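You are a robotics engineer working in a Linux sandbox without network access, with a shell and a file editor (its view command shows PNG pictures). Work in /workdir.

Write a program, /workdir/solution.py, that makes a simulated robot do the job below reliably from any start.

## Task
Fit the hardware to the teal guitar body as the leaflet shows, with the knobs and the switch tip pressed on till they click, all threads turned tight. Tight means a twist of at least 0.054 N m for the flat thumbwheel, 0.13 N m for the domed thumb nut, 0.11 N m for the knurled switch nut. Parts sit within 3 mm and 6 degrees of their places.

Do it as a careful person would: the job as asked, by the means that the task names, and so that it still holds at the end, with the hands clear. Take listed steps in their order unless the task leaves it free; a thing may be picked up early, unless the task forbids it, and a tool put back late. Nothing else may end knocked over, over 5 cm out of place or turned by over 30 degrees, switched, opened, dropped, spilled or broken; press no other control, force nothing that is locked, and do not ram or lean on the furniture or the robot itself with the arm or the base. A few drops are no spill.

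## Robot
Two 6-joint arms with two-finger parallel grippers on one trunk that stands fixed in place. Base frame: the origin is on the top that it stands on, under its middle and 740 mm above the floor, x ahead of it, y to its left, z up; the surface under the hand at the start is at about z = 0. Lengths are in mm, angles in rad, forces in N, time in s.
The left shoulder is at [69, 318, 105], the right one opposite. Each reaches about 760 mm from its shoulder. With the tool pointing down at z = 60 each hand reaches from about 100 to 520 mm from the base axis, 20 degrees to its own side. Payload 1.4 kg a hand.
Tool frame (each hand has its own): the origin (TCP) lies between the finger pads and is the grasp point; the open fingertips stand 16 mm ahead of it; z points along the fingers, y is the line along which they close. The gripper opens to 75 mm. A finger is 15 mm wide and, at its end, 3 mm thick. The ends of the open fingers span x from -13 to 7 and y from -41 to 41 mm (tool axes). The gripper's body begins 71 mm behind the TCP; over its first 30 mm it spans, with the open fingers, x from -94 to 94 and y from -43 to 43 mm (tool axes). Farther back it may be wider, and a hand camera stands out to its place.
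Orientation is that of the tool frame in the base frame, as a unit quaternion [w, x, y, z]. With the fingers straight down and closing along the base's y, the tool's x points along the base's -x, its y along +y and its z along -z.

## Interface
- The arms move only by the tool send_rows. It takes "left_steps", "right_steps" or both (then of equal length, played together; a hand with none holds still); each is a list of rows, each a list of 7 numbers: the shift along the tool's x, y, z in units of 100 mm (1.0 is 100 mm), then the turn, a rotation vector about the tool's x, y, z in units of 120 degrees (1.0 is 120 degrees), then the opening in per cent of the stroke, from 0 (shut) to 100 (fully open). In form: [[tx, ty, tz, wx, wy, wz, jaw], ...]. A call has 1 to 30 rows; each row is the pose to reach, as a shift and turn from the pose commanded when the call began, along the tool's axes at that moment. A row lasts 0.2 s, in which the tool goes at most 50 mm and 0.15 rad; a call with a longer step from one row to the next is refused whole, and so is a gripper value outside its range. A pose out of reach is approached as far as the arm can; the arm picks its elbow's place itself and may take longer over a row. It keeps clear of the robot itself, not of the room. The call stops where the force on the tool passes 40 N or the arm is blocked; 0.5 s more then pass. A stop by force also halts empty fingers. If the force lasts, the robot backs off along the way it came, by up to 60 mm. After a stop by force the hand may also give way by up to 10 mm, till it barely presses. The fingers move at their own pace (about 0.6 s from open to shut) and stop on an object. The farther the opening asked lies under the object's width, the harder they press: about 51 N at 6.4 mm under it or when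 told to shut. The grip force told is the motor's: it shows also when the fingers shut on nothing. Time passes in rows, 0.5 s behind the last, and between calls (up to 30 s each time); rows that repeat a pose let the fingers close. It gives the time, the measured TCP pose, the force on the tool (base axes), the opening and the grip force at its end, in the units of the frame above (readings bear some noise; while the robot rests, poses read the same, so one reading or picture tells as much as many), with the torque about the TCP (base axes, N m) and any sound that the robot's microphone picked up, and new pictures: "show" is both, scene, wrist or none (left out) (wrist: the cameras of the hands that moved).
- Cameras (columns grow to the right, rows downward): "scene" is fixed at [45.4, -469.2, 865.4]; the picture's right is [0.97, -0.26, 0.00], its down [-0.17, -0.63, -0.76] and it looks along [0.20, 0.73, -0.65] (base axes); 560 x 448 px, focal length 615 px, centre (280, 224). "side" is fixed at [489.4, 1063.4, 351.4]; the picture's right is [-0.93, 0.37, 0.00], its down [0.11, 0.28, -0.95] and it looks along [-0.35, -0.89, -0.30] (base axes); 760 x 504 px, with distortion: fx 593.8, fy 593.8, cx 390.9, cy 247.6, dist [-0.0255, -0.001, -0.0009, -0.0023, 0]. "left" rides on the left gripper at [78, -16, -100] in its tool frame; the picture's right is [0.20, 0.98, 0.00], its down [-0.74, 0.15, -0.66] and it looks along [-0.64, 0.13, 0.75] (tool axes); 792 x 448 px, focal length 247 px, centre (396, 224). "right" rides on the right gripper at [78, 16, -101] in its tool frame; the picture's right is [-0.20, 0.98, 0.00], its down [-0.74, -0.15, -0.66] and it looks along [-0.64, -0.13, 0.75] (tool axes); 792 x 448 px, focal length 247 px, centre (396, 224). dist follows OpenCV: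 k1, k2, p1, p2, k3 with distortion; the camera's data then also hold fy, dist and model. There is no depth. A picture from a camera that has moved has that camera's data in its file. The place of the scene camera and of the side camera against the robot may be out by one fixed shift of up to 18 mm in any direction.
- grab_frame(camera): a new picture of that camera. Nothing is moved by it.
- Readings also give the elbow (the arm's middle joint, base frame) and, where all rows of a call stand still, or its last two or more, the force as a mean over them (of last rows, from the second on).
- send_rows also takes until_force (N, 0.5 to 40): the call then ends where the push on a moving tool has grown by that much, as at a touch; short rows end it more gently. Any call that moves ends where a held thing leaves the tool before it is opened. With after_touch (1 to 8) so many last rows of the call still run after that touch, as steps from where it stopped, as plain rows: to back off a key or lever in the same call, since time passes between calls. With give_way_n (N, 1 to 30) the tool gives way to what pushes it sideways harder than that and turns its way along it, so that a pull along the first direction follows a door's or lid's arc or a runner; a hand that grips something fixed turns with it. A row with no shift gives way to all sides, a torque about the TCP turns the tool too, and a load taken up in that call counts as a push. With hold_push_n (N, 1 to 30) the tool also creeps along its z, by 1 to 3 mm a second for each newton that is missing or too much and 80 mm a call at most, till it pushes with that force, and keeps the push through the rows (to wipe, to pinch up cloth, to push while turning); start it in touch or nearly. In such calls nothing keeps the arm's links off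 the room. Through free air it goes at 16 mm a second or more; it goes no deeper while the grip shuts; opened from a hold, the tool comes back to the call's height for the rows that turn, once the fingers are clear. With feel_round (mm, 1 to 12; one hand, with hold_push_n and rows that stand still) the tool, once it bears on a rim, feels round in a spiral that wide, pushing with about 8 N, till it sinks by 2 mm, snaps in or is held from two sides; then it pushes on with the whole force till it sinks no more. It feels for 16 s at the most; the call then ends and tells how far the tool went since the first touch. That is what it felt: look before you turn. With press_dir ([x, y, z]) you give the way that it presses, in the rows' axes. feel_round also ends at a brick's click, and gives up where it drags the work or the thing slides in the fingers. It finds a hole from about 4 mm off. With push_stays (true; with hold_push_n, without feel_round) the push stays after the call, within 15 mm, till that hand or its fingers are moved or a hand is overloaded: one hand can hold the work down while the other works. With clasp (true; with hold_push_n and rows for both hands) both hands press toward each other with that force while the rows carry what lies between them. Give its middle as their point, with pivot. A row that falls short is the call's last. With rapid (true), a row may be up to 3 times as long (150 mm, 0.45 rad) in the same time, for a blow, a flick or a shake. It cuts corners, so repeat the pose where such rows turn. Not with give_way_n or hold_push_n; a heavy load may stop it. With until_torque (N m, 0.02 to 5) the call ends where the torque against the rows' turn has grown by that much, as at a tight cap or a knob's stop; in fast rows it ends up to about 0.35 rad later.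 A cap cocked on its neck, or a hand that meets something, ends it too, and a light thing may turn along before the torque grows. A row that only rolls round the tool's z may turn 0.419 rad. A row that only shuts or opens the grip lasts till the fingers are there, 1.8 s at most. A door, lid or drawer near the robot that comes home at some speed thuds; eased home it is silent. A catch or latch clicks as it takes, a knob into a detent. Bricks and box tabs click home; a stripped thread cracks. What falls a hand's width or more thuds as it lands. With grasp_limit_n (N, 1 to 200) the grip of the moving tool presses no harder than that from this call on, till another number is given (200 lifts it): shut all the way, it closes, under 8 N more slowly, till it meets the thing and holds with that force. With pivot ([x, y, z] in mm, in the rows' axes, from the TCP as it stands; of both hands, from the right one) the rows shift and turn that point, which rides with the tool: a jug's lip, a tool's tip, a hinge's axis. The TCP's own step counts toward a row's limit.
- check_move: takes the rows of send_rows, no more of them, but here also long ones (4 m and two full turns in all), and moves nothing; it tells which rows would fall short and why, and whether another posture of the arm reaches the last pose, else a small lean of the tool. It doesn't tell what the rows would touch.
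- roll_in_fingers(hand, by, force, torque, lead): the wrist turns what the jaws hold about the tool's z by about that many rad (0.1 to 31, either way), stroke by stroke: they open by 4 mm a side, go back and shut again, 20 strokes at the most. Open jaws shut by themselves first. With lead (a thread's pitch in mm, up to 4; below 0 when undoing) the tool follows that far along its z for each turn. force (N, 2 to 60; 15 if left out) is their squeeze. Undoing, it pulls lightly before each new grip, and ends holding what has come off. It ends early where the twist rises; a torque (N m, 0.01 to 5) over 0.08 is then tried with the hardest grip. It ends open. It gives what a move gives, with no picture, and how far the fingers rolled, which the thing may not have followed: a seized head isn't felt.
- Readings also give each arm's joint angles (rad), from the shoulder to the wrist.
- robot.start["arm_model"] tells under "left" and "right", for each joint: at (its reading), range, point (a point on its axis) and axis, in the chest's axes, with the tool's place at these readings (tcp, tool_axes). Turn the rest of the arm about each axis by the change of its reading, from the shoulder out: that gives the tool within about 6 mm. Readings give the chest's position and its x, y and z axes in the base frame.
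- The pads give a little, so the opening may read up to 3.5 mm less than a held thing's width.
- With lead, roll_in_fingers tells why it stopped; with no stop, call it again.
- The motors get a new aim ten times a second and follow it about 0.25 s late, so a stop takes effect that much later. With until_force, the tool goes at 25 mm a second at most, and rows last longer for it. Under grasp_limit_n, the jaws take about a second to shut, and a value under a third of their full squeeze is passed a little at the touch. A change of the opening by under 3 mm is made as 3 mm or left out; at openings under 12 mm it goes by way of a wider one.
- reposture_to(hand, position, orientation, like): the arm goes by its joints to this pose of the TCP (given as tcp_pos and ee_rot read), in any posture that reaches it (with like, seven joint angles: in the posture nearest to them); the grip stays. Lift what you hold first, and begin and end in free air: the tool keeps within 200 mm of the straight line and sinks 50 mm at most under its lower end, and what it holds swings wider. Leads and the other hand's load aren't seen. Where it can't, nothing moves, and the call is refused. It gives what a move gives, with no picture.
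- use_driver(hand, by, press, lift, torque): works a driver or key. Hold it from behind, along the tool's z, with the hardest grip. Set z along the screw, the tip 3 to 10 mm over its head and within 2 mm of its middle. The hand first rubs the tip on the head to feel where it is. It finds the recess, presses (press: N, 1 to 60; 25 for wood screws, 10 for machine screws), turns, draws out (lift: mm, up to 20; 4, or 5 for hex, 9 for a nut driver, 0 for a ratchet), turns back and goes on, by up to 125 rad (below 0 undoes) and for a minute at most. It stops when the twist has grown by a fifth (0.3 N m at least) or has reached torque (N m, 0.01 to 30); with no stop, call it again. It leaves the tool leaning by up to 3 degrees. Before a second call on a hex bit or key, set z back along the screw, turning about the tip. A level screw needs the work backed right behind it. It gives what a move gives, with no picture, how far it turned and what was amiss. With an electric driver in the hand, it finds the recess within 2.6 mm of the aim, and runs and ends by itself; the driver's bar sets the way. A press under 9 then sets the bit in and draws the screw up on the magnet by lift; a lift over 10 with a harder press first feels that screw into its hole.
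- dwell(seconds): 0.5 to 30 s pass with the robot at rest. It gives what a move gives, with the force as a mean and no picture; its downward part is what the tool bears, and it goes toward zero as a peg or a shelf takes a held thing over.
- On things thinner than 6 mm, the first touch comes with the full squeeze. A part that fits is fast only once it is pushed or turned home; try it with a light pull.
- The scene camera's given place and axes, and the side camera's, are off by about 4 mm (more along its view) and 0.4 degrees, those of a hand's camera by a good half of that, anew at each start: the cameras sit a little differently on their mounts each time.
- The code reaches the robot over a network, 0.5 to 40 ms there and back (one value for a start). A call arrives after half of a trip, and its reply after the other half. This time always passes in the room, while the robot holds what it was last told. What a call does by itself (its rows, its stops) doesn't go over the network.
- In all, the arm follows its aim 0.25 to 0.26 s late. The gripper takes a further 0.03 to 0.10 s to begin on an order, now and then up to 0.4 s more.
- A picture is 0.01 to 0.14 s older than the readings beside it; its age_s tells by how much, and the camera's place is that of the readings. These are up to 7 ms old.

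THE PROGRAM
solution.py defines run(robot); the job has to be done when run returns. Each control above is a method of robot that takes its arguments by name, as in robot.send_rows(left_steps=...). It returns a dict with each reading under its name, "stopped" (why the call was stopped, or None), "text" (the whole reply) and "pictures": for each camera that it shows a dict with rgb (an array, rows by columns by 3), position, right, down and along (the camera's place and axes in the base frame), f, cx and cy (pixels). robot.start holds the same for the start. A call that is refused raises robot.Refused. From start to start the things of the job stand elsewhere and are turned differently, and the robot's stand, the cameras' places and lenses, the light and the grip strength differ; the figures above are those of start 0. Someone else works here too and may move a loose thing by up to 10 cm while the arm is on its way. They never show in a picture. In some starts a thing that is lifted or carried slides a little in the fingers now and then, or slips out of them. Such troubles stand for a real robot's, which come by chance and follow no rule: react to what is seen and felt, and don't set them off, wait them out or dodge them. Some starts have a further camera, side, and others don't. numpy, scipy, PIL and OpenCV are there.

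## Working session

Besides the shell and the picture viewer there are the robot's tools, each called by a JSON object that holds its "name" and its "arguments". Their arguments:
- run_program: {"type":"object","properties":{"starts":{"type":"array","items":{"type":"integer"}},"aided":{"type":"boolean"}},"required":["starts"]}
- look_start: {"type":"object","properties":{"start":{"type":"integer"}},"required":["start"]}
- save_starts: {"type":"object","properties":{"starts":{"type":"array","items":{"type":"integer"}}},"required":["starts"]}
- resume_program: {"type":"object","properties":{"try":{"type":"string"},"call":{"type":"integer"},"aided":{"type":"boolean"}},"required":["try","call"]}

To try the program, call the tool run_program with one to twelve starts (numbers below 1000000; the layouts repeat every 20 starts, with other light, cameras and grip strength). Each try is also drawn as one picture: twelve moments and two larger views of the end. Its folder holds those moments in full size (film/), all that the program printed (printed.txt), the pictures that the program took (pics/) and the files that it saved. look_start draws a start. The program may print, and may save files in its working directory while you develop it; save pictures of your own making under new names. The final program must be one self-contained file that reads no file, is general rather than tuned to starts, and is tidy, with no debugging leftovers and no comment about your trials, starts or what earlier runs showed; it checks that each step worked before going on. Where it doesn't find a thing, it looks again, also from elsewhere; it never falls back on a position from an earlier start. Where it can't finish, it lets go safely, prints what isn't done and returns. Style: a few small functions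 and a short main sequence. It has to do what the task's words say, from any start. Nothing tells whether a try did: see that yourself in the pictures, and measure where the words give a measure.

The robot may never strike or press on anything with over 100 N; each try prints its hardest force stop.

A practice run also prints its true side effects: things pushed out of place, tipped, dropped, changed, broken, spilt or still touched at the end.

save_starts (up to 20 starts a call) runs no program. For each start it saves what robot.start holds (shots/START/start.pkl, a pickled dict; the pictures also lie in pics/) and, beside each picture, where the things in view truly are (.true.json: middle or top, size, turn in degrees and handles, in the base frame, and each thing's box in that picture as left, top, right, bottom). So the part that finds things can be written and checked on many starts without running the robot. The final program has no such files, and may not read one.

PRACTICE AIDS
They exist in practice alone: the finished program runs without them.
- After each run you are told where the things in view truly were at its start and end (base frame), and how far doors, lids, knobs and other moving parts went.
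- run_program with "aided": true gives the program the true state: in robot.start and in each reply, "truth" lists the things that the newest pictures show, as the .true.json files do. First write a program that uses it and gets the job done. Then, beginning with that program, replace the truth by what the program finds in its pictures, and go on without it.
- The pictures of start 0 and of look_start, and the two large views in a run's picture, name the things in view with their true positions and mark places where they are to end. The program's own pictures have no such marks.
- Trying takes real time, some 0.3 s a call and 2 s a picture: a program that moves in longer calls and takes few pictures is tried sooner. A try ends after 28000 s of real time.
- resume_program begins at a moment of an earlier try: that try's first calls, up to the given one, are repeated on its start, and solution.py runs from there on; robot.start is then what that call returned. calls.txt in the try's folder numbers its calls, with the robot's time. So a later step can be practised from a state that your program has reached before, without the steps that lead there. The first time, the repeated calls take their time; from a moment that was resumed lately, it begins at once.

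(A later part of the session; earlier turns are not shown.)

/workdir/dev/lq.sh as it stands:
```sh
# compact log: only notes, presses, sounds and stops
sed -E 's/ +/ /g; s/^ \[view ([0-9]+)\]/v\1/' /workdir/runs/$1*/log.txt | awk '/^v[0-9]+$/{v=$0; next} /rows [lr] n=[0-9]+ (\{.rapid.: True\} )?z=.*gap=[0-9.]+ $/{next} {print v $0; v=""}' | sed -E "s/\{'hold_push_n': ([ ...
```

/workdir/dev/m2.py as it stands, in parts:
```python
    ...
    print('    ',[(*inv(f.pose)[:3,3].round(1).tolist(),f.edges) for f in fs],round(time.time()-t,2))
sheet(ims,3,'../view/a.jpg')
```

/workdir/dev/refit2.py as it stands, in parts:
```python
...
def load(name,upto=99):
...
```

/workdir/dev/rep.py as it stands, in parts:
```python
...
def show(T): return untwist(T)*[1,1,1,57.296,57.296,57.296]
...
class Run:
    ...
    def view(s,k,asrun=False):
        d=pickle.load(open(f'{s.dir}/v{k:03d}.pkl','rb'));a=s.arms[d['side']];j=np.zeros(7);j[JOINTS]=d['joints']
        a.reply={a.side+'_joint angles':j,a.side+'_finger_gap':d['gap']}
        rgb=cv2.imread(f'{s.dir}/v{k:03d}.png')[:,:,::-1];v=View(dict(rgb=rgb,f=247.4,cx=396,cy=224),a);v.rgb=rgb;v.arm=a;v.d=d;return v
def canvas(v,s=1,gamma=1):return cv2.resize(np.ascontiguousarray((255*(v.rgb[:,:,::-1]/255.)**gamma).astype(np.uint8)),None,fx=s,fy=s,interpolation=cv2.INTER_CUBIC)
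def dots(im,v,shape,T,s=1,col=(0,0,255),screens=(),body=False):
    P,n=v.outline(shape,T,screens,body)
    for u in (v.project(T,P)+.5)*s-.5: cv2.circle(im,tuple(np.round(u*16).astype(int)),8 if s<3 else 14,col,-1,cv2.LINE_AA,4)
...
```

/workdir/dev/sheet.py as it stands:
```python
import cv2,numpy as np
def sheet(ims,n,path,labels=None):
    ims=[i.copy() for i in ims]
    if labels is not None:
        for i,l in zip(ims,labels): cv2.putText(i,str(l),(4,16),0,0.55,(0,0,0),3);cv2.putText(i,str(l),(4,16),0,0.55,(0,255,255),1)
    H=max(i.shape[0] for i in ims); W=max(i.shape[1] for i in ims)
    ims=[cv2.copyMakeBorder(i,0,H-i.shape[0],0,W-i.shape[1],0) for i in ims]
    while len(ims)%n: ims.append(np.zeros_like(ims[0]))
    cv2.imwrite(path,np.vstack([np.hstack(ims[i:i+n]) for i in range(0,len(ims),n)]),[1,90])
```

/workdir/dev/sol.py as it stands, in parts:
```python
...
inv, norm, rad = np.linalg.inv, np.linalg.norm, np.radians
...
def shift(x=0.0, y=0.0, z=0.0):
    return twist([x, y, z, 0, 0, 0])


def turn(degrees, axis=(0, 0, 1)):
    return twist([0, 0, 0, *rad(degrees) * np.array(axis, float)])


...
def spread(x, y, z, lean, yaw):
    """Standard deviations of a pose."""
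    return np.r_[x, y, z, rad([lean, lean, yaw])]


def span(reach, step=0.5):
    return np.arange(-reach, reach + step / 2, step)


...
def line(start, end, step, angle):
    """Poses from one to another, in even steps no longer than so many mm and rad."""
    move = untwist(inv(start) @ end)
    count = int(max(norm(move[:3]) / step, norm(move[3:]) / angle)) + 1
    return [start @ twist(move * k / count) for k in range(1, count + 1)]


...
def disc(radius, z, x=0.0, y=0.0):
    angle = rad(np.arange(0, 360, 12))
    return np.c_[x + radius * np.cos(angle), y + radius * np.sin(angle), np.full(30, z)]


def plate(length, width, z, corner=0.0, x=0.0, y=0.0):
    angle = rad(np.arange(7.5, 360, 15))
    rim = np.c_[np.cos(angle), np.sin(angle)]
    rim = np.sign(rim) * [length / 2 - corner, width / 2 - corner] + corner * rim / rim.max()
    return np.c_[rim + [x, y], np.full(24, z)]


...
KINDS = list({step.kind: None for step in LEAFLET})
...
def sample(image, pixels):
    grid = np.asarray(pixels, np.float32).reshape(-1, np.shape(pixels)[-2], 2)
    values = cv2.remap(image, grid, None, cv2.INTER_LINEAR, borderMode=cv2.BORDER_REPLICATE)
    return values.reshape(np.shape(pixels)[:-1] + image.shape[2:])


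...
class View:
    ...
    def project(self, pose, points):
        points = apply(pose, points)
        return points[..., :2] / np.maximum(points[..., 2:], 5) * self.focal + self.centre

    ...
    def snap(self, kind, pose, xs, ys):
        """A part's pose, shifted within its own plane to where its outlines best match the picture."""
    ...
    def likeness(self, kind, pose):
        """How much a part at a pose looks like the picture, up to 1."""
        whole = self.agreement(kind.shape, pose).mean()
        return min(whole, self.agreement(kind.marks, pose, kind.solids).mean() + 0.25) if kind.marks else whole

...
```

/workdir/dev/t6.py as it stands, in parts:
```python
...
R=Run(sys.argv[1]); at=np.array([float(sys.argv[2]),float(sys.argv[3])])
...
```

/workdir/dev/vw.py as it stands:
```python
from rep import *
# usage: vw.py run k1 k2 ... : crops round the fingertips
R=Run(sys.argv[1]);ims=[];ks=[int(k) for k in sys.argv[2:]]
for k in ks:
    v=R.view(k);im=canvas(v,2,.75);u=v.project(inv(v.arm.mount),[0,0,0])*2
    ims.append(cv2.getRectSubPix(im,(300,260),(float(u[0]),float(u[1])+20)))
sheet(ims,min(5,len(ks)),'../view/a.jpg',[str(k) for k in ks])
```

View /workdir/view/a.jpg

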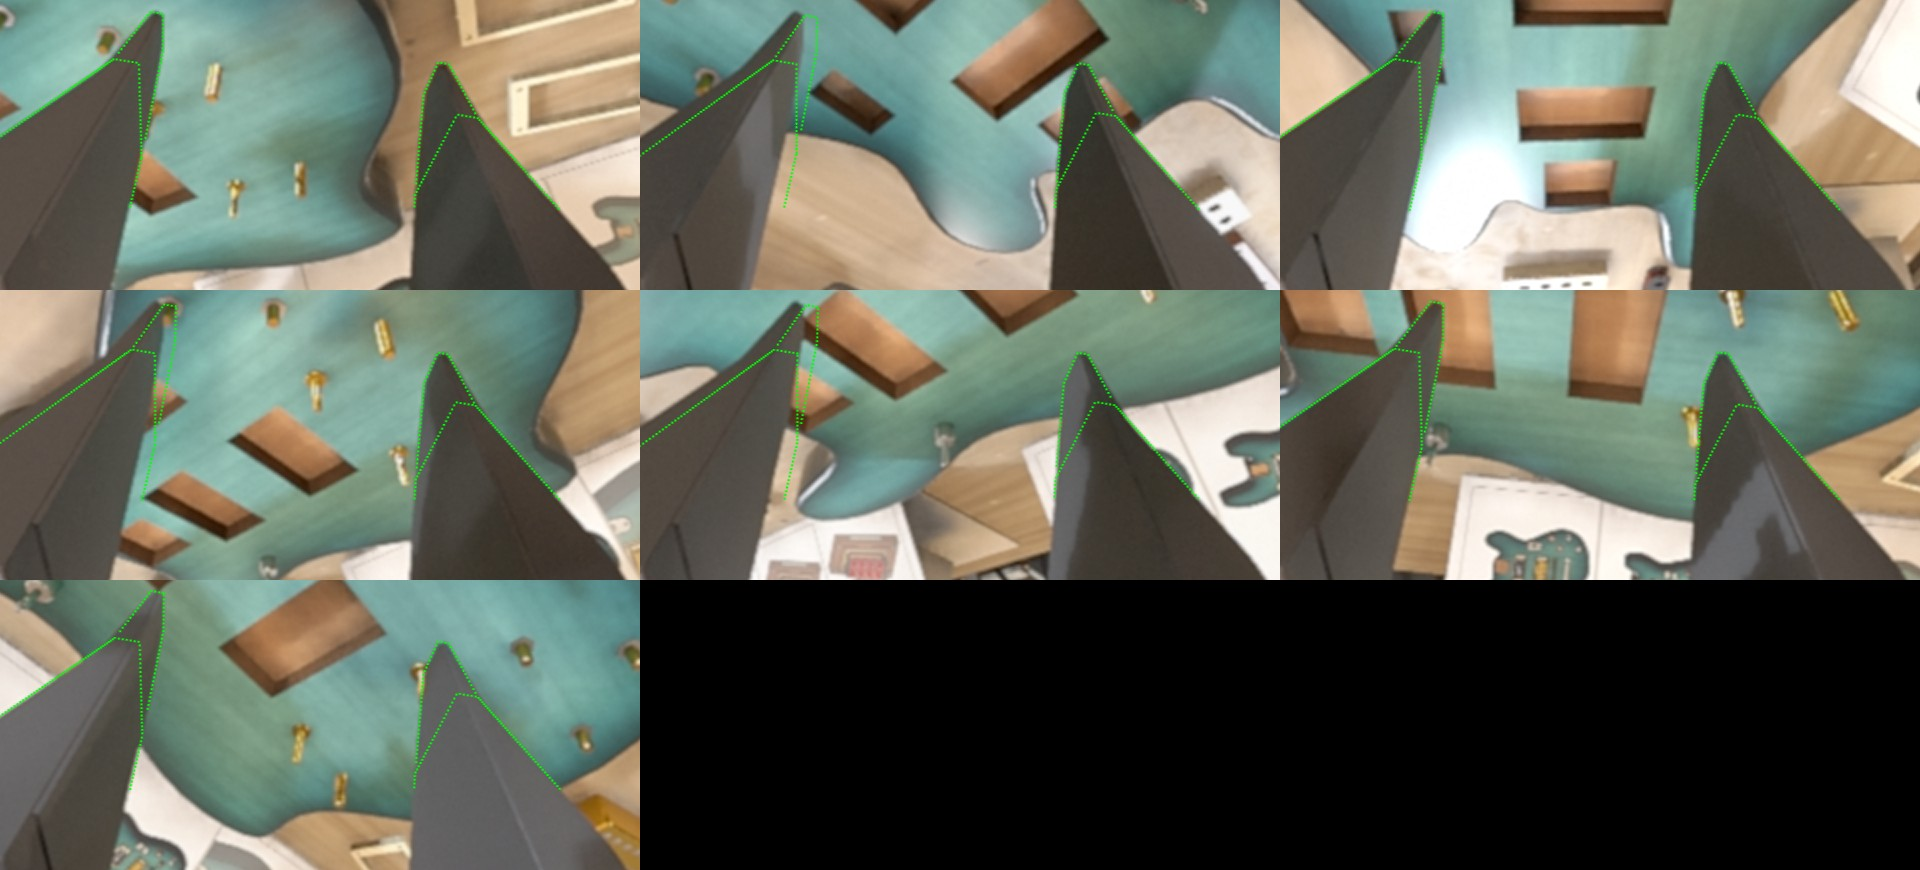

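```bash
cd /workdir/dev; for f in ../runs/036* ../runs/033* ../runs/028* ../runs/027*; do r=$(basename $f); bash lq.sh $r > /tmp/$r.txt; echo == $r; grep -B4 "slid in the" /tmp/$r.txt | grep -v "^ #\|^--\| off\|cpu\|ease\|CHECK" | cut -c1-150; done
```

```text
== 036_start113
v34 body [353.93 52.2 45.83 -0.12 -0.01 -2.94] edges 543 sup 0.81
 held [ -1.72 -0.09 -10.81] [ -1.97 0.01 -10.81 -0. 0.06 0. ] like 0.92 sup 0.63
v35 body [352.87 50.61 45.7 -0.23 0.04 -2.93] edges 513 sup 0.76
 held [ -1.97 0.01 -10.81] [ -0.63 0.08 -10.81 -0. 0.06 -0.09] like 0.90 sup 0.76
TROUBLE the jack plate slid in the fingers
v164 body [352.74 51.41 43.67 0.15 0.14 -2.8 ] edges 420 sup 0.82
 held [26.44 -0. -0.11] [26.26 -0.04 -0.11 0. 0.18 0.07] like 0.70 sup 0.72
v165 body [353.04 51.21 43.42 0.2 0.13 -2.71] edges 414 sup 0.80
 held [26.44 -0. -0.11] [30.57 -0.04 -0.12 0. 0.18 0.06] like 0.57 sup 0.59
TROUBLE the bridge slid in the fingers
== 036_start115
== 036_start81
v211 body [345.85 -26.26 41.92 0.18 0.26 1.17] edges 250 sup 0.88
 held [ 1.45 0.05 -0.06] [ 1.16 0.05 -0.06 -0. -0.13 0. ] like 0.69 sup 0.64
v212 body [344.49 -26.38 41.99 0.35 0.27 0.98] edges 144 sup 0.87
 held [ 1.16 0.05 -0.06] [ 1.46 0.09 -0.06 -0. -0.13 0. ] like 0.45 sup 0.56
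TROUBLE the domed nut slid in the fingers
== 036_start82
v107 body [ 336.41 -135.66 44.2 0.49 -0.1 -0.33] edges 227 sup 0.78
 held [-0.18 0.1 -0.03] [ 0.49 0.1 -0.03 0. 0.2 0. ] like 0.59 sup 0.53
v108 body [ 336.2 -135.72 44.44 0.42 -0.15 -0.32] edges 228 sup 0.78
 held [-0.18 0.1 -0.03] [ 0.54 0.11 -0.03 0. 0.2 0. ] like 0.49 sup 0.59
TROUBLE the thumbwheel slid in the fingers
v112 body [ 336.61 -134.96 44.38 0.55 0.01 -0.25] edges 283 sup 0.86
 held [-0.14 0.11 -0.08] [-0.15 0.15 -0.08 -0. 0.42 -0. ] like 0.38 sup 0.53
TROUBLE the thumbwheel slid in the fingers
v194 body [ 334.74 -139.31 40.83 -0.58 -0.1 -0.27] edges 239 sup 0.86
 held [-2.6 0. -0.1] [-2.67 0.01 -0.1 0. 1.1 -0. ] like 0.98 sup 1.00
v195 body [ 334.07 -138.01 41.13 -0.6 -0.28 0.15] edges 232 sup 0.87
 held [-2.67 0.01 -0.1 ] [-2.84 0.01 -0.09 0. 1.1 -0. ] like 0.35 sup 0.44
TROUBLE the switch tip slid in the fingers
== 036_start84
v89 part [149.23 -1.65 0.61 0. -0. 120. ] like 0.72
 landed True [2.46 0.8 ]
v90 held [-2.46 0. -0.02] [-2.44 -0.22 -0.02 0. 0.03 -0. ] like 0.43 sup 0.79
TROUBLE the thumbwheel slid in the fingers
v106 body [350.56 -39.54 42.08 0.54 0.06 -1.09] edges 335 sup 0.83
 held [ 1.7 -0.28 -0.05] [ 1.64 -0.35 -0.05 0. -0.07 -0. ] like 0.40 sup 0.78
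TROUBLE the thumbwheel slid in the fingers
== 036_start99
== 033_start83
v44 body [349.15 51.77 44.04 0.11 0.11 -2.87] edges 714 sup 0.88
 held [ 0.42 -0.19 -14.83] [ -2.92 -0.22 -14.84 0. -0.09 -0.5 ] like 0.72 sup 0.48
TROUBLE the gold pickup slid in the fingers
== 033_start93
v71 body [354.12 52.21 43.82 0.11 -0.05 -2.67] edges 424 sup 0.76
 held [-0.68 -0. -0.11] [-0.85 -0. -0.11 -0. -0.32 0. ] like 0.49 sup 0.74
TROUBLE the thumbwheel slid in the fingers
v92 body [353.19 52.13 44.01 0.24 -0.01 -2.69] edges 381 sup 0.81
 held [ 0.19 0.11 -0.07] [ 4.14 0.17 -0.06 -0. -0.12 -0. ] like 0.37 sup 0.67
TROUBLE the thumbwheel slid in the fingers
v96 body [353.22 52.32 44.03 0.22 0.02 -2.61] edges 366 sup 0.81
 held [ 1.5 0.03 -0.01] [ 1.56 0.12 -0.01 -0. 0.02 -0. ] like 0.46 sup 0.75
TROUBLE the thumbwheel slid in the fingers
== 033_start94
== 033_start95
== 028_start63
v33 body [347.65 51.9 46. 0.09 0.03 -2.57] edges 544 sup 0.80
 held [-4.41 -0.26 -9.82] [-3.3 -0.28 -9.82 0. 0.08 0.2 ] like 0.88 sup 0.58
v34 body [347.07 50.91 46.02 -0.18 0.12 -2.52] edges 515 sup 0.74
 held [-4.41 -0.26 -9.82] [-3.21 -0.2 -9.82 0. 0.08 0.07] like 0.89 sup 0.62
TROUBLE the jack plate slid in the fingers
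== 028_start67
== 028_start74
== 028_start75
v29 body [335.45 162.05 44.58 -0.31 0. -0.44] edges 521 sup 0.79
 held [ -6.5 0.24 -11.34] [ -5.49 -0.23 -11.35 0. 0.51 -0.02] like 0.91 sup 0.62
v30 body [335.13 163.07 44.1 -0.29 0.14 -0.12] edges 534 sup 0.78
 held [ -6.5 0.24 -11.34] [ -5.2 -0.22 -11.36 -0. 0.51 -0.11] like 0.90 sup 0.76
TROUBLE the jack plate slid in the fingers
== 027_start66
== 027_start73
v29 body [356.01 50.29 44.27 -0.36 0.23 -3.19] edges 503 sup 0.77
 held [ -0.57 0.04 -12.72] [ 0.57 0.02 -12.73 0.49 0.42 0.08] like 0.91 sup 0.65
v30 body [354.79 48.29 44.81 -0.32 0.17 -3.42] edges 484 sup 0.75
 held [ -0.57 0.04 -12.72] [ 0.76 0.1 -12.73 0.49 0.42 -0.03] like 0.91 sup 0.59
TROUBLE the jack plate slid in the fingers
v170 part [622.94 448.86 3.92 0. 0. 96.22] like 0.87
 landed True [0.21 1.1 ]
v171 held [24.73 0. -4.18] [ 21.95 -0.11 -4.33 -6.16 30.83 176.78] like 0.21 sup 0.14
TROUBLE the tailpiece slid in the fingers
```

```bash
cd /workdir/dev; cat > hv.py <<'E'
from rep import *
# usage: hv.py run:k ... : held part, raw and with overlay of the fit in that view
KN={k.name:k for k in KINDS};raw=[];ov=[];lab=[]
for arg in sys.argv[1:]:
    name,k=arg.split(':');R=Run(name);v=R.view(int(k));a=v.arm;kind=KN[v.d['load'][0]];S=5 if kind.size[0]<40 else 4
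    rough=v.snap(kind,inv(a.mount)@v.d['load'][1],span(4),[0])
    fit=v.fit(kind.shape,rough,spread(1,.25,.01,.01,.01 if kind.round else .4),(3,2,2))
    print(arg,(a.mount@fit.pose)[:3,3],round(v.likeness(kind,fit.pose),2),round(fit.support,2))
    im=canvas(v,S,.75);u=v.project(fit.pose,[0,0,kind.size[2]*.6])*S
    raw.append(cv2.getRectSubPix(im,(320,440),(float(u[0]),float(u[1]))));dots(im,v,kind.shape,fit.pose,S)
    ov.append(cv2.getRectSubPix(im,(320,440),(float(u[0]),float(u[1]))));lab.append(arg[4:])
sheet(raw+ov,len(raw),'../view/a.jpg',lab+lab)
E
python3 hv.py 036_start113:33 036_start113:34 036_start113:35 028_start75:29 028_start75:30 036_start82:195
```

```text
036_start113:33 [ -1.72  -0.09 -10.81] 0.9 0.71
036_start113:34 [ -1.97   0.01 -10.81] 0.92 0.63
036_start113:35 [ -0.63   0.08 -10.81] 0.9 0.76
028_start75:29 [ -5.49  -0.23 -11.35] 0.91 0.62
028_start75:30 [ -5.2   -0.22 -11.36] 0.9 0.76
036_start82:195 [-2.84  0.01 -0.09] 0.35 0.44
```

View /workdir/view/a.jpg

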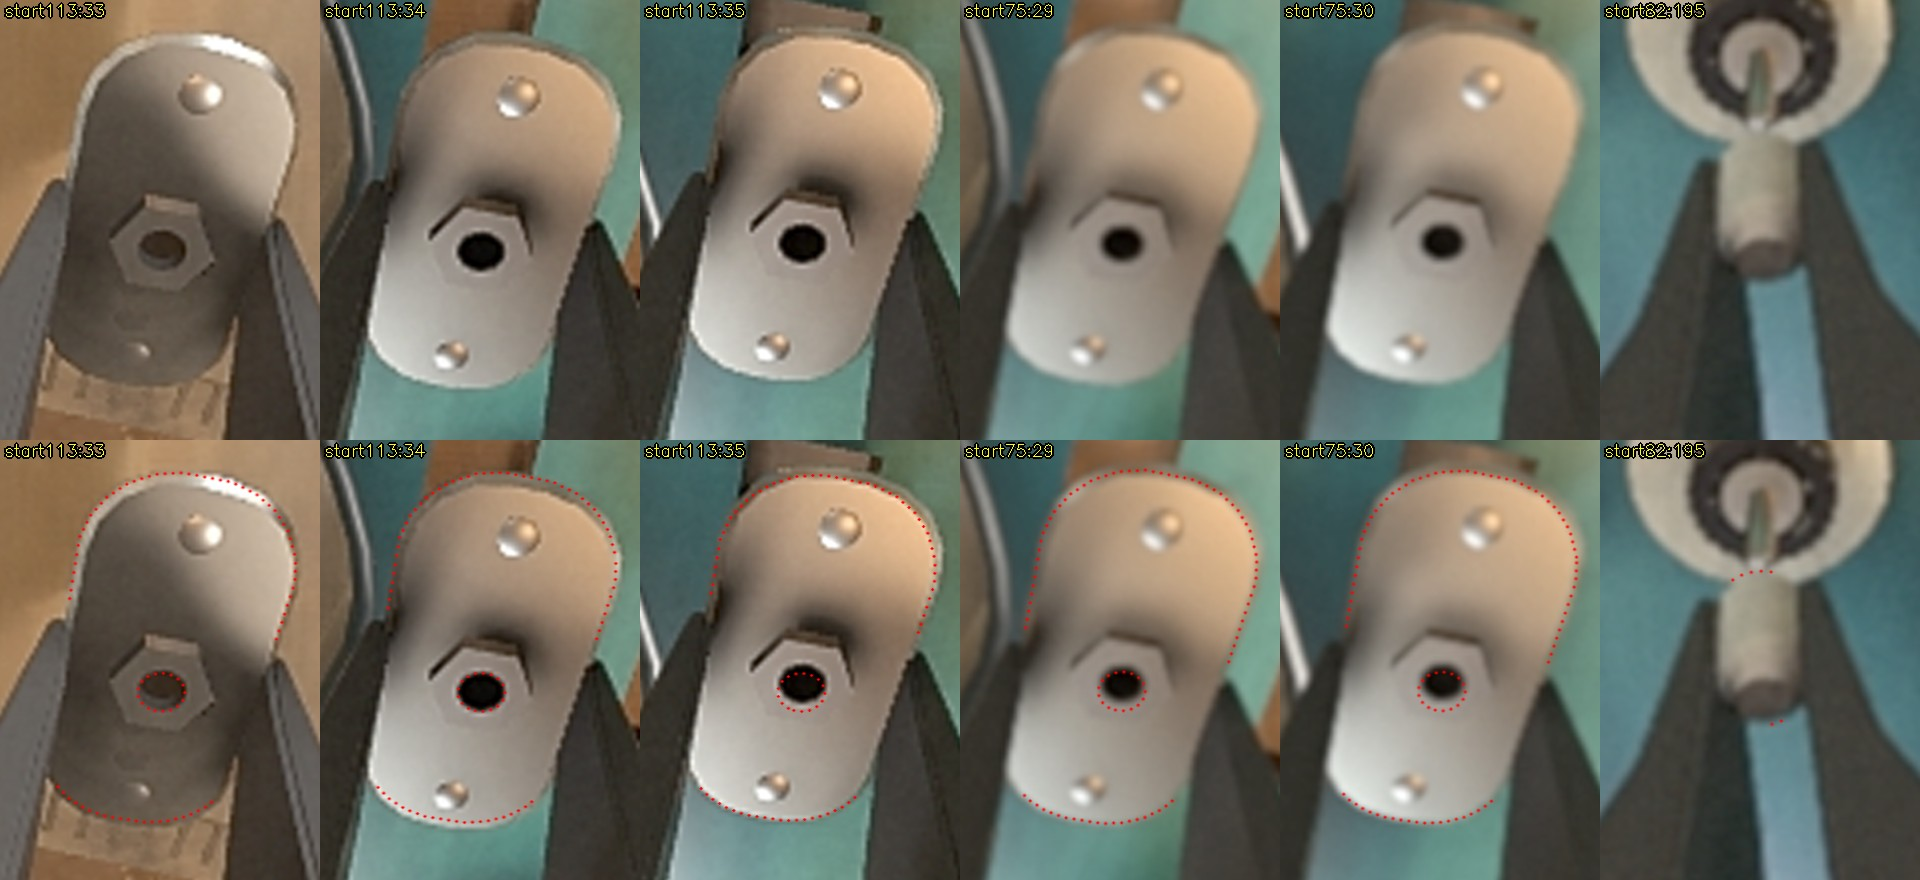

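```bash
cd /workdir/dev; cat bundle.py | head -60; cat > j1.py <<'E'
from rep import *
KN={k.name:k for k in KINDS};ims=[];lab=[]
for arg in sys.argv[1:]:
    name,k=arg.split(':');R=Run(name);v=R.view(int(k));a=v.arm
    v.image=v.rgb.astype(np.float32)
    P=a.hand@v.d['load'][1];v.camera=a.hand@a.mount
    xs,ys=span(34,.1),span(16,.1)
    grid=np.stack(np.broadcast_arrays(xs[:,None],ys[None],0),-1)
    px=v.project(inv(a.mount)@v.d['load'][1]@shift(z=14.3),grid).astype(np.float32)
    im=cv2.remap(np.ascontiguousarray(v.rgb[:,:,::-1]),px,None,cv2.INTER_CUBIC)
    for x in range(-30,31,2): cv2.line(im,(160-(6 if x%10 else 14),340+10*x),(160,340+10*x),(0,0,255),1)
    ims.append(im);lab.append(arg[9:]);print(arg,show(v.d['load'][1]),(inv(v.d['load'][1])@a.mount)[:3,3])
sheet(ims,len(ims),'../view/a.jpg',lab)
E
for r in 036_start115 036_start81 036_start82 036_start99 033_start94; do grep -m3 -B1 "^ held" /tmp/$r.txt | cut -c1-110; done
```

```text
from rep import *
from scipy.optimize import least_squares
def body_cam(R,k,screens=(),hide=()):
    v=R.view(k,True)
    for s in hide:v.hide([s],inv(v.camera)@R.body)
    f=v.fit(CAVITIES+PEGS,inv(v.camera)@R.body,spread(4,4,3,1,1),(8,6,4,3,2,2),screens,True);v.T=f.pose;v.f=f;return v
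def bundle(views,make,p0,sig,reaches=(5,4,3,2,2)):
    """make(p)-> (shape in reference frame); views have .T"""
    p=np.array(p0,float);p0=p.copy();sig=np.array(sig,float)
    for reach in reaches:
        A=[];b=[];shape=make(p);base=np.vstack(shape);dP=[(np.vstack(make(p+d*.02))-base)/.02 for d in np.eye(len(p))]
        for v in views:
            P,n=v.outline(shape,v.T)
            if len(P)<6:continue
            u=v.project(v.T,P);off,st=v.edges(u,n,reach,False);w=np.sqrt(np.clip(st/.6-.5,0,1)/(1+(4*off/reach)**2))
            d=norm(P[:,None]-base[None],axis=2);i=np.argsort(d,1)[:,:2];ww=1/(np.take_along_axis(d,i,1)+1e-3);ww/=ww.sum(1,keepdims=True)
            J=np.array([((v.project(v.T,P+.05*(D[i]*ww[...,None]).sum(1))-u)*n).sum(1)/.05 for D in dP]).T
            A.append(J*w[:,None]);b.append(off*w)
        A=np.vstack(A);b=np.concatenate(b);H=A.T@A+np.diag(sig**-2);p+=np.linalg.solve(H,A.T@b-(p-p0)/sig**2)
    return p,np.sqrt(np.diag(inv(H)))
def draw(views,shape,centre,s=4,size=(330,300),cols=4,gamma=.8):
    ims=[]
    for v in views:
        im=canvas(v,s,gamma)
        if shape:dots(im,v,shape,v.T,s)
        ims.append(cv2.getRectSubPix(im,size,tuple(map(float,v.project(v.T,centre)*s))))
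    sheet(ims,cols,'../view/a.jpg',[str(i) for i in range(len(ims))])
v39 body [336.56 162. 43.91 -0.23 0.18 -0.65] edges 546 sup 0.80
 held [ -4.33 -0.06 -11.13] [ -4.13 -0.05 -11.13 0. 0.15 0.22] like 0.94 sup 0.72
v40 body [336.6 161.71 44.17 -0.31 0.04 -0.62] edges 545 sup 0.79
 held [ -4.13 -0.05 -11.13] [ -4.26 -0.05 -11.13 0. 0.15 0.27] like 0.95 sup 0.70
v41 body [336.27 161.55 43.91 -0.29 0.1 -0.73] edges 542 sup 0.77
 held [ -4.13 -0.05 -11.13] [ -4.45 -0.01 -11.13 0. 0.15 0.22] like 0.96 sup 0.74
v34 body [346.71 -26.64 45.17 -0.13 0.14 1.23] edges 536 sup 0.81
 held [ -1.15 0.16 -12.01] [ -1.27 0.25 -12.01 -0. 0.34 -0.19] like 0.90 sup 0.80
v35 body [347.35 -25.93 44.87 -0.03 0.09 1.33] edges 516 sup 0.78
 held [ -1.27 0.25 -12.01] [ -0.33 0.09 -12.02 -0. 0.34 -0.16] like 0.92 sup 0.63
v36 body [346.71 -25.86 44.37 0.05 0.26 1.38] edges 501 sup 0.75
 held [ -1.27 0.25 -12.01] [ -1.1 0.21 -12.01 -0. 0.34 -0.17] like 0.93 sup 0.47
v37 body [ 336.39 -135.04 44.52 0.32 -0.02 -0.43] edges 594 sup 0.85
 held [ 0.96 -0.02 -11.72] [ 0.86 0.19 -11.72 -0. 0.02 -0.21] like 0.89 sup 0.88
v38 body [ 335.98 -134.9 44.83 0.43 -0.06 -0.37] edges 560 sup 0.86
 held [ 0.86 0.19 -11.72] [ 0.8 0.25 -11.72 -0. 0.02 -0.37] like 0.93 sup 0.92
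v39 body [ 334.97 -133.96 44.48 0.35 -0. -0.14] edges 572 sup 0.86
 held [ 0.86 0.19 -11.72] [ 0.81 0.23 -11.72 -0. 0.02 -0.3 ] like 0.93 sup 0.88
v34 body [356.22 158.77 44.53 -0.17 0.15 -1.19] edges 578 sup 0.86
 held [ -4.27 0.28 -11.26] [ -4.42 -0.1 -11.26 0.26 -0. 179.99] like 0.92 sup 0.80
v35 body [356.01 158.97 43.88 -0.14 0.4 -1.06] edges 532 sup 0.78
 held [ -4.42 -0.1 -11.26] [ -4.37 -0.22 -11.26 -0.26 0. -179.94] like 0.94 sup 0.75
v36 body [356.07 157.93 44.54 -0.08 0.1 -1.23] edges 529 sup 0.78
 held [ -4.42 -0.1 -11.26] [ -4.49 -0.13 -11.26 -0.26 0. -179.96] like 0.94 sup 0.72
v34 body [ 333.12 -138.67 44.16 0.44 -0.02 -0.73] edges 603 sup 0.86
 held [ -4.39 0.01 -10.58] [ -4.44 0.39 -10.58 0. -0.18 -0.31] like 0.89 sup 0.75
v35 body [ 332.91 -139.25 44. 0.34 -0.14 -0.77] edges 594 sup 0.88
 held [ -4.44 0.39 -10.58] [ -4.51 0.5 -10.58 0. -0.18 -0.46] like 0.91 sup 0.67
v36 body [ 332.15 -138.8 44.02 0.4 -0.03 -0.63] edges 583 sup 0.87
 held [ -4.44 0.39 -10.58] [ -4.54 0.28 -10.58 0. -0.18 -0.35] like 0.92 sup 0.71
```

```bash
cd /workdir/dev; python3 j1.py 036_start113:34 036_start115:40 036_start81:35 036_start82:38 036_start99:35 033_start94:35
```

```text
036_start113:34 [ -1.72  -0.09 -10.81   0.     0.06   0.11] [-75.05 -14.86 123.3 ]
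036_start115:40 [ -4.13  -0.05 -11.13   0.     0.15   0.22] [-70.76 -13.99 123.45]
036_start81:35 [ -1.27   0.25 -12.01  -0.     0.34  -0.19] [-76.65 -16.37 127.07]
036_start82:38 [  0.86   0.19 -11.72  -0.     0.02  -0.21] [-79.13  16.06 128.85]
036_start99:35 [ -4.42  -0.1  -11.26   0.26  -0.   179.99] [ 74.88  15.31 127.93]
033_start94:35 [ -4.44   0.39 -10.58   0.    -0.18  -0.31] [-77.74  13.75 131.36]
```

View /workdir/view/a.jpg

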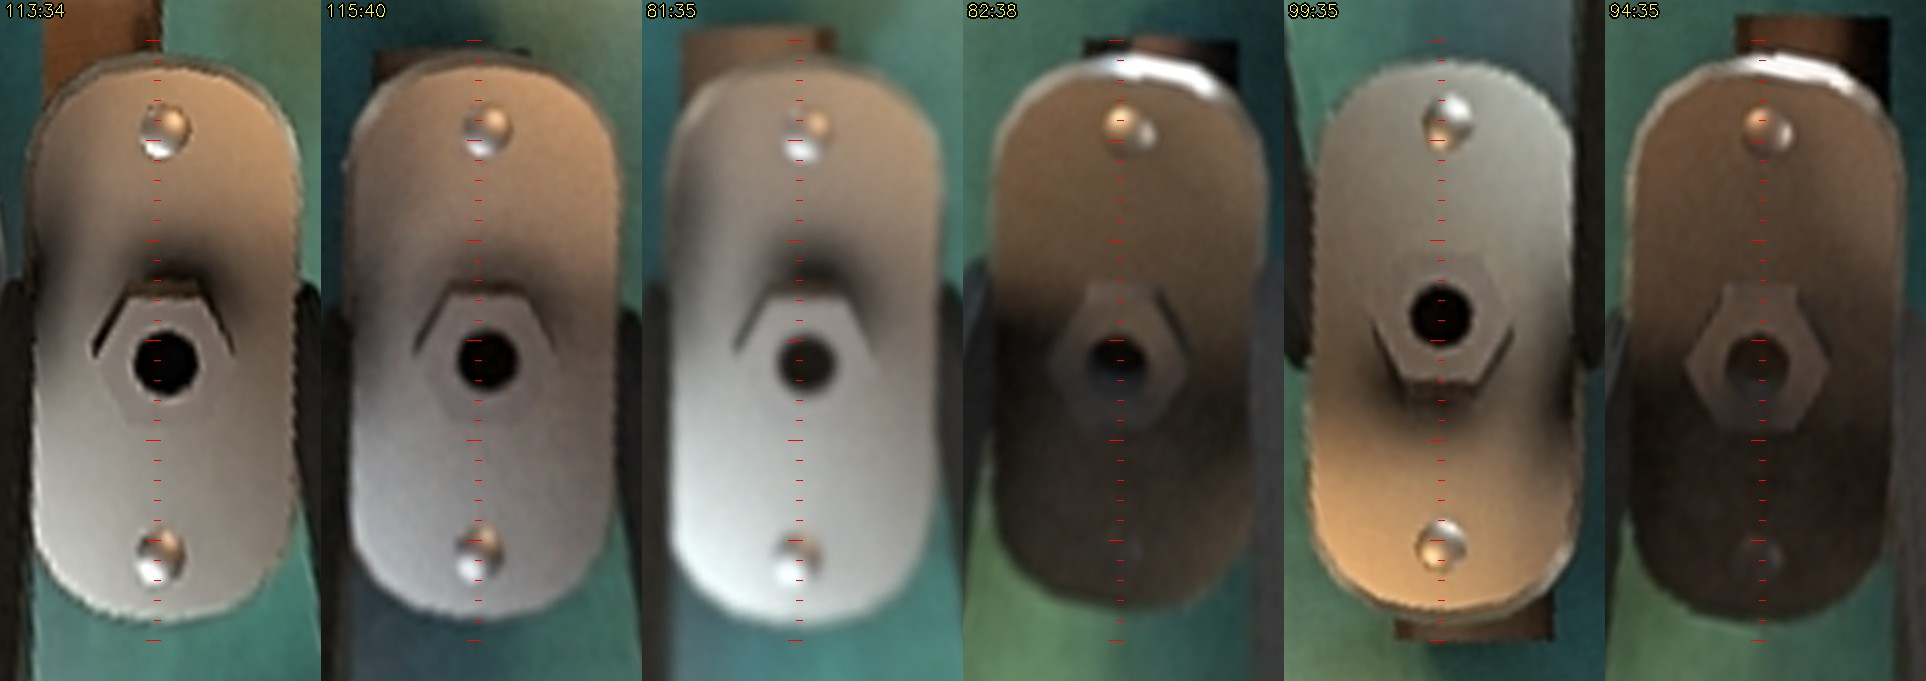

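```bash
cd /workdir/dev; python3 - <<'E'
import json,glob
seen=set()
for f in glob.glob('../shots/*/pics/*.true.json'):
    for t in json.load(open(f))['things']:
        if 'jack' in t['name']: seen.add((tuple(t['size']),t['centre'][2],t.get('top')))
print(seen)
E
cat > j2.py <<'E'
from rep import *
from scipy.optimize import least_squares
import glob
def jack(p):
    L,W,C,hz,hr=p
    return [plate(L,W,14.3,C),disc(hr,hz)]
views=[]
for d in sorted(glob.glob('../runs/036*')+glob.glob('../runs/033*')+glob.glob('../runs/028*')):
    R=Run(d.split('/')[-1]);n=0
    for k in range(R.ncal+1,min(R.n,70)):
        v=R.view(k)
        if v.d['load'] and v.d['load'][0]=='jack plate' and v.d['hand'][2,3]>90:
            v.T=inv(v.arm.mount)@v.d['load'][1];v.name=d[-8:]+':%d'%k;views.append(v);n+=1
            if n>1:break
print(len(views))
# profile along x through the middle, to read the edges
for v in views:
    T=v.T if (inv(v.T)[0,3]<0) else v.T@turn(180)
    xs=span(32,.1);cam=inv(T)[:3,3]
    def prof(y0,z):
        g=np.array([[(x,y0+y,z) for x in xs] for y in (-1,0,1)])
        c=sample(v.image,v.project(T,g)).mean(0);return norm(c[4:]-c[:-4],axis=1)
    s=prof(0,14.3);x=xs[2:-2]
    def pk(lo,hi,s=s):
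        i=np.flatnonzero((x>lo)&(x<hi));i=[j for j in i if s[j]>=s[j-1] and s[j]>s[j+1] and s[j]>3];return [(round(x[j],1),int(s[j])) for j in i]
    h=prof(.6*np.sign(-cam[1]),14.3)
    print(v.name,'near',*pk(-30.5,-25.5),'| hole',*pk(-2.5,0.5,h),*pk(4,7,h),'| far',*pk(26,30.5),'slope %.2f'%(cam[0]/(cam[2]-14.3)))
E
python3 j2.py | sed 's/np.float64//g'
```

```text
{((55.0, 28.0, 18.0), 9.0, None)}
17
_start63:33 near ((-28.7), 25) ((-27.0), 37) | hole ((-0.3), 54) ((5.1), 55) ((5.3), 54) | far ((28.0), 30) slope -0.68
_start63:38 near ((-28.5), 31) ((-26.9), 38) | hole ((-0.2), 57) ((5.2), 57) ((5.5), 56) | far ((27.6), 27) slope -0.69
_start67:32 near ((-29.8), 3) ((-29.6), 3) ((-28.3), 109) ((-26.9), 92) | hole ((-0.8), 32) ((5.5), 15) | far ((27.8), 48) slope -0.63
_start74:33 near ((-28.6), 91) ((-26.8), 100) | hole ((-0.9), 36) | far ((27.3), 25) slope -0.66
_start75:29 near ((-26.9), 39) | hole ((-0.2), 38) ((4.9), 38) ((5.2), 36) ((5.5), 32) | far ((27.6), 18) ((27.9), 18) ((28.1), 19) ((28.6), 16) slope -0.65
_start75:34 near ((-28.8), 12) ((-27.1), 36) | hole ((-0.3), 43) ((5.1), 40) | far ((27.5), 20) slope -0.67
_start83:31 near ((-29.4), 4) ((-28.5), 14) ((-26.9), 48) ((-25.7), 4) | hole ((-0.4), 52) ((5.3), 57) ((5.6), 57) | far ((28.0), 26) slope -0.68
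_start93:31 near ((-28.4), 16) ((-27.1), 52) ((-25.9), 4) | hole ((-0.8), 40) ((5.1), 42) | far ((27.7), 15) ((29.5), 3) slope -0.65
_start94:34 near ((-28.4), 95) ((-26.8), 87) | hole ((-0.6), 23) | far ((28.1), 22) slope -0.66
_start95:31 near ((-30.5), 3) ((-29.7), 3) ((-29.5), 3) ((-28.3), 12) ((-27.1), 95) ((-26.0), 8) | hole ((-0.5), 13) ((5.7), 11) | far ((28.4), 18) slope -0.68
start113:34 near ((-28.8), 20) ((-27.2), 46) ((-26.1), 3) | hole ((-2.2), 3) ((-0.9), 63) ((5.4), 62) | far ((26.0), 4) ((28.0), 33) slope -0.69
start113:39 near ((-30.0), 4) ((-28.7), 31) ((-27.1), 47) ((-26.0), 3) | hole ((-2.0), 4) ((-0.7), 70) ((5.5), 65) | far ((27.6), 42) slope -0.68
start115:39 near ((-30.5), 4) ((-28.8), 12) ((-27.1), 60) ((-25.9), 5) | hole ((-0.7), 38) ((5.2), 39) | far ((27.7), 20) ((28.4), 14) slope -0.65
_start81:34 near ((-28.5), 14) ((-27.2), 18) | hole ((-0.6), 10) ((5.4), 6) | far ((27.5), 16) slope -0.68
_start82:37 near ((-28.5), 77) ((-26.6), 65) | hole ((-0.4), 24) ((4.7), 3) ((5.0), 3) ((5.3), 3) ((5.6), 3) ((5.9), 3) | far ((27.0), 19) ((27.3), 19) slope -0.69
_start84:36 near ((-28.4), 89) ((-26.5), 87) ((-26.3), 84) | hole ((-0.4), 22) | far ((27.6), 20) ((27.8), 20) slope -0.67
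_start99:34 near ((-30.4), 3) ((-28.6), 28) ((-27.0), 63) ((-25.8), 4) | hole ((-0.7), 47) ((5.0), 47) ((5.3), 46) | far ((26.0), 3) ((27.7), 34) slope -0.66
```

```bash
cd /workdir/dev; sed -n '417,445p;501,520p' /tmp/036_start113.txt | cut -c1-200; grep -n "view 14[4-9]" -B3 ../runs/036_start113/log.txt | cut -c1-200 | head -40; grep -m1 "^tailpiece" ../runs/036_start113/log.txt;  python3 vw.py 036_start113 145 146 147 148 149
```

```text
CHECKPOINT 624 9 tailpiece 
 arm left 0
 cpu 1.2
 cpu 0.9
v146 dropped [(array([629.37, 449.89, 2.73, 0. , 0. , 96.66]), np.float64(0.94))]
TROUBLE the tailpiece is no longer where it was
 arm left 0
 cpu 1.1
 cpu 1.8
v148 dropped [(array([624.73, 445.68, 2.08, 0. , 0. , 96.55]), np.float64(0.95))]
TROUBLE the tailpiece is no longer where it was
 arm left 0
 cpu 1.0
 cpu 1.3
v149 spot [626.29 445.52 1.45 -0.04 -0.02 96.78] score 0.96 moved [ 1.56 -0.16] 0.2238223516060458
 #661 t=809.0 rows l n=5 push3 z=14.0 Fz=3.6 gap=31.5 
v150 part [621.97 444.85 3.13 0. 0. 96.07] like 0.85
 landed True [0.31 5.05]
 #665 t=812.3 rows l n=5 push3 z=14.4 Fz=2.4 gap=31.5 
v151 part [621.3 446.54 3.31 0. 0. 96.2 ] like 0.85
 landed True [ 1.99 -0.49]
 #677 t=823.9 rows l n=6 push3 z=28.3 Fz=3.4 gap=17.1 
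v152 spot [109.04 100.96 2.09 0.07 -0.02 149.05] score 0.84 moved [-0.31 -0.04] -0.9552327665176676
 #688 t=833.4 rows l n=5 push3 z=19.4 Fz=5.0 gap=32.1 
v153 part [108.36 100.13 2.08 0. -0. 149.1 ] like 0.84
 landed True [0.12 1.72]
v154 held [-0.12 0. -0.05] [ -0.42 0.07 -0.05 0.24 -0. -179.88] like 0.86 sup 0.85
CHECKPOINT 692 9 tailpiece held
 ease 0.2033216646160685 180
CHECKPOINT 770 11 switch tip 
 arm right 0
 cpu 0.7
 cpu 3.5
 cpu 2.8
TROUBLE the switch tip is out of reach
 arm right 0
 cpu 0.7
v190 cpu 3.2
 cpu 2.3
v191 spot [108.18 192.59 1.91 -0. -0. -0. ] score 0.93 moved [ 1.69 -2.55] 0
 #3463 t=1183.4 rows l n=5 push3 z=36.2 Fz=2.8 gap=24.2 
v192 part [107.36 190.99 4.02 0. -0. -27.04] like 0.82
 landed True [-1.03 1.49]
 #3474 t=1194.8 rows l n=6 push3 z=25.7 Fz=2.9 gap=8.8 
v193 spot [172.3 1.47 2.69 0.01 -0. -0.08] score 0.94 moved [1.82 3.44] 0
 #3486 t=1212.3 rows r n=5 push3 z=18.0 Fz=3.3 gap=24.3 
v194 part [ 172.01 1.56 1.94 0. -0. -180. ] like 0.96
 landed True [-0.3 -0.23]
v195 held [ 0.3 0. -0.03] [ 0.22 0. -0.03 0. -0.05 0. ] like 0.96 sup 1.00
937-    turned 12.31859259531269 2069.0651897764283 [0.07, -0.09, -0.27] [  1.02  -0.86   6.34  14.21  -5.88 137.84]
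938-  #622 t=753.9 rows r n=1  z=66.6 Fz=-0.4 gap=28.3 
939-  #623 t=754.6 rows r n=1  z=98.8 Fz=-1.9 gap=28.3 
940:  [view 144]
--
953-  #631 t=769.1 rows l n=18  z=113.7 Fz=3.3 gap=31.9 
954-  #632 t=770.5 rows l n=4  z=106.6 Fz=-1.1 gap=31.9 
955-  #633 t=771.6 rows l n=3  z=57.5 Fz=1.7 gap=31.9 
956:  [view 145]
--
958-  #636 t=773.5 rows l n=2  z=101.8 Fz=1.4 gap=31.9 
959-  #637 t=774.4 rows l n=1  z=105.1 Fz=0.6 gap=75.0 
960-  #638 t=778.0 rows l n=14  z=104.2 Fz=-2.6 gap=75.0 
961:  [view 146]
--
969-  cpu 1.8
970-  #644 t=787.2 rows l n=14  z=111.2 Fz=-0.8 gap=32.3 
971-  #645 t=788.3 rows l n=3  z=40.3 Fz=-2.9 gap=32.3 
972:  [view 147]
--
974-  #648 t=790.3 rows l n=2  z=110.5 Fz=-2.6 gap=32.3 
975-  #649 t=791.7 rows l n=1  z=117.1 Fz=-0.1 gap=75.0 
976-  #650 t=795.3 rows l n=14  z=110.9 Fz=0.3 gap=75.0 
977:  [view 148]
--
985-  cpu 1.3
986-  #656 t=804.0 rows l n=14  z=112.4 Fz=-1.4 gap=31.5 
987-  #657 t=805.1 rows l n=3  z=44.7 Fz=0.8 gap=31.5 
988:  [view 149]
tailpiece [621.83 448.41   0.37   0.     0.    96.34] 0.8873726843559133
```

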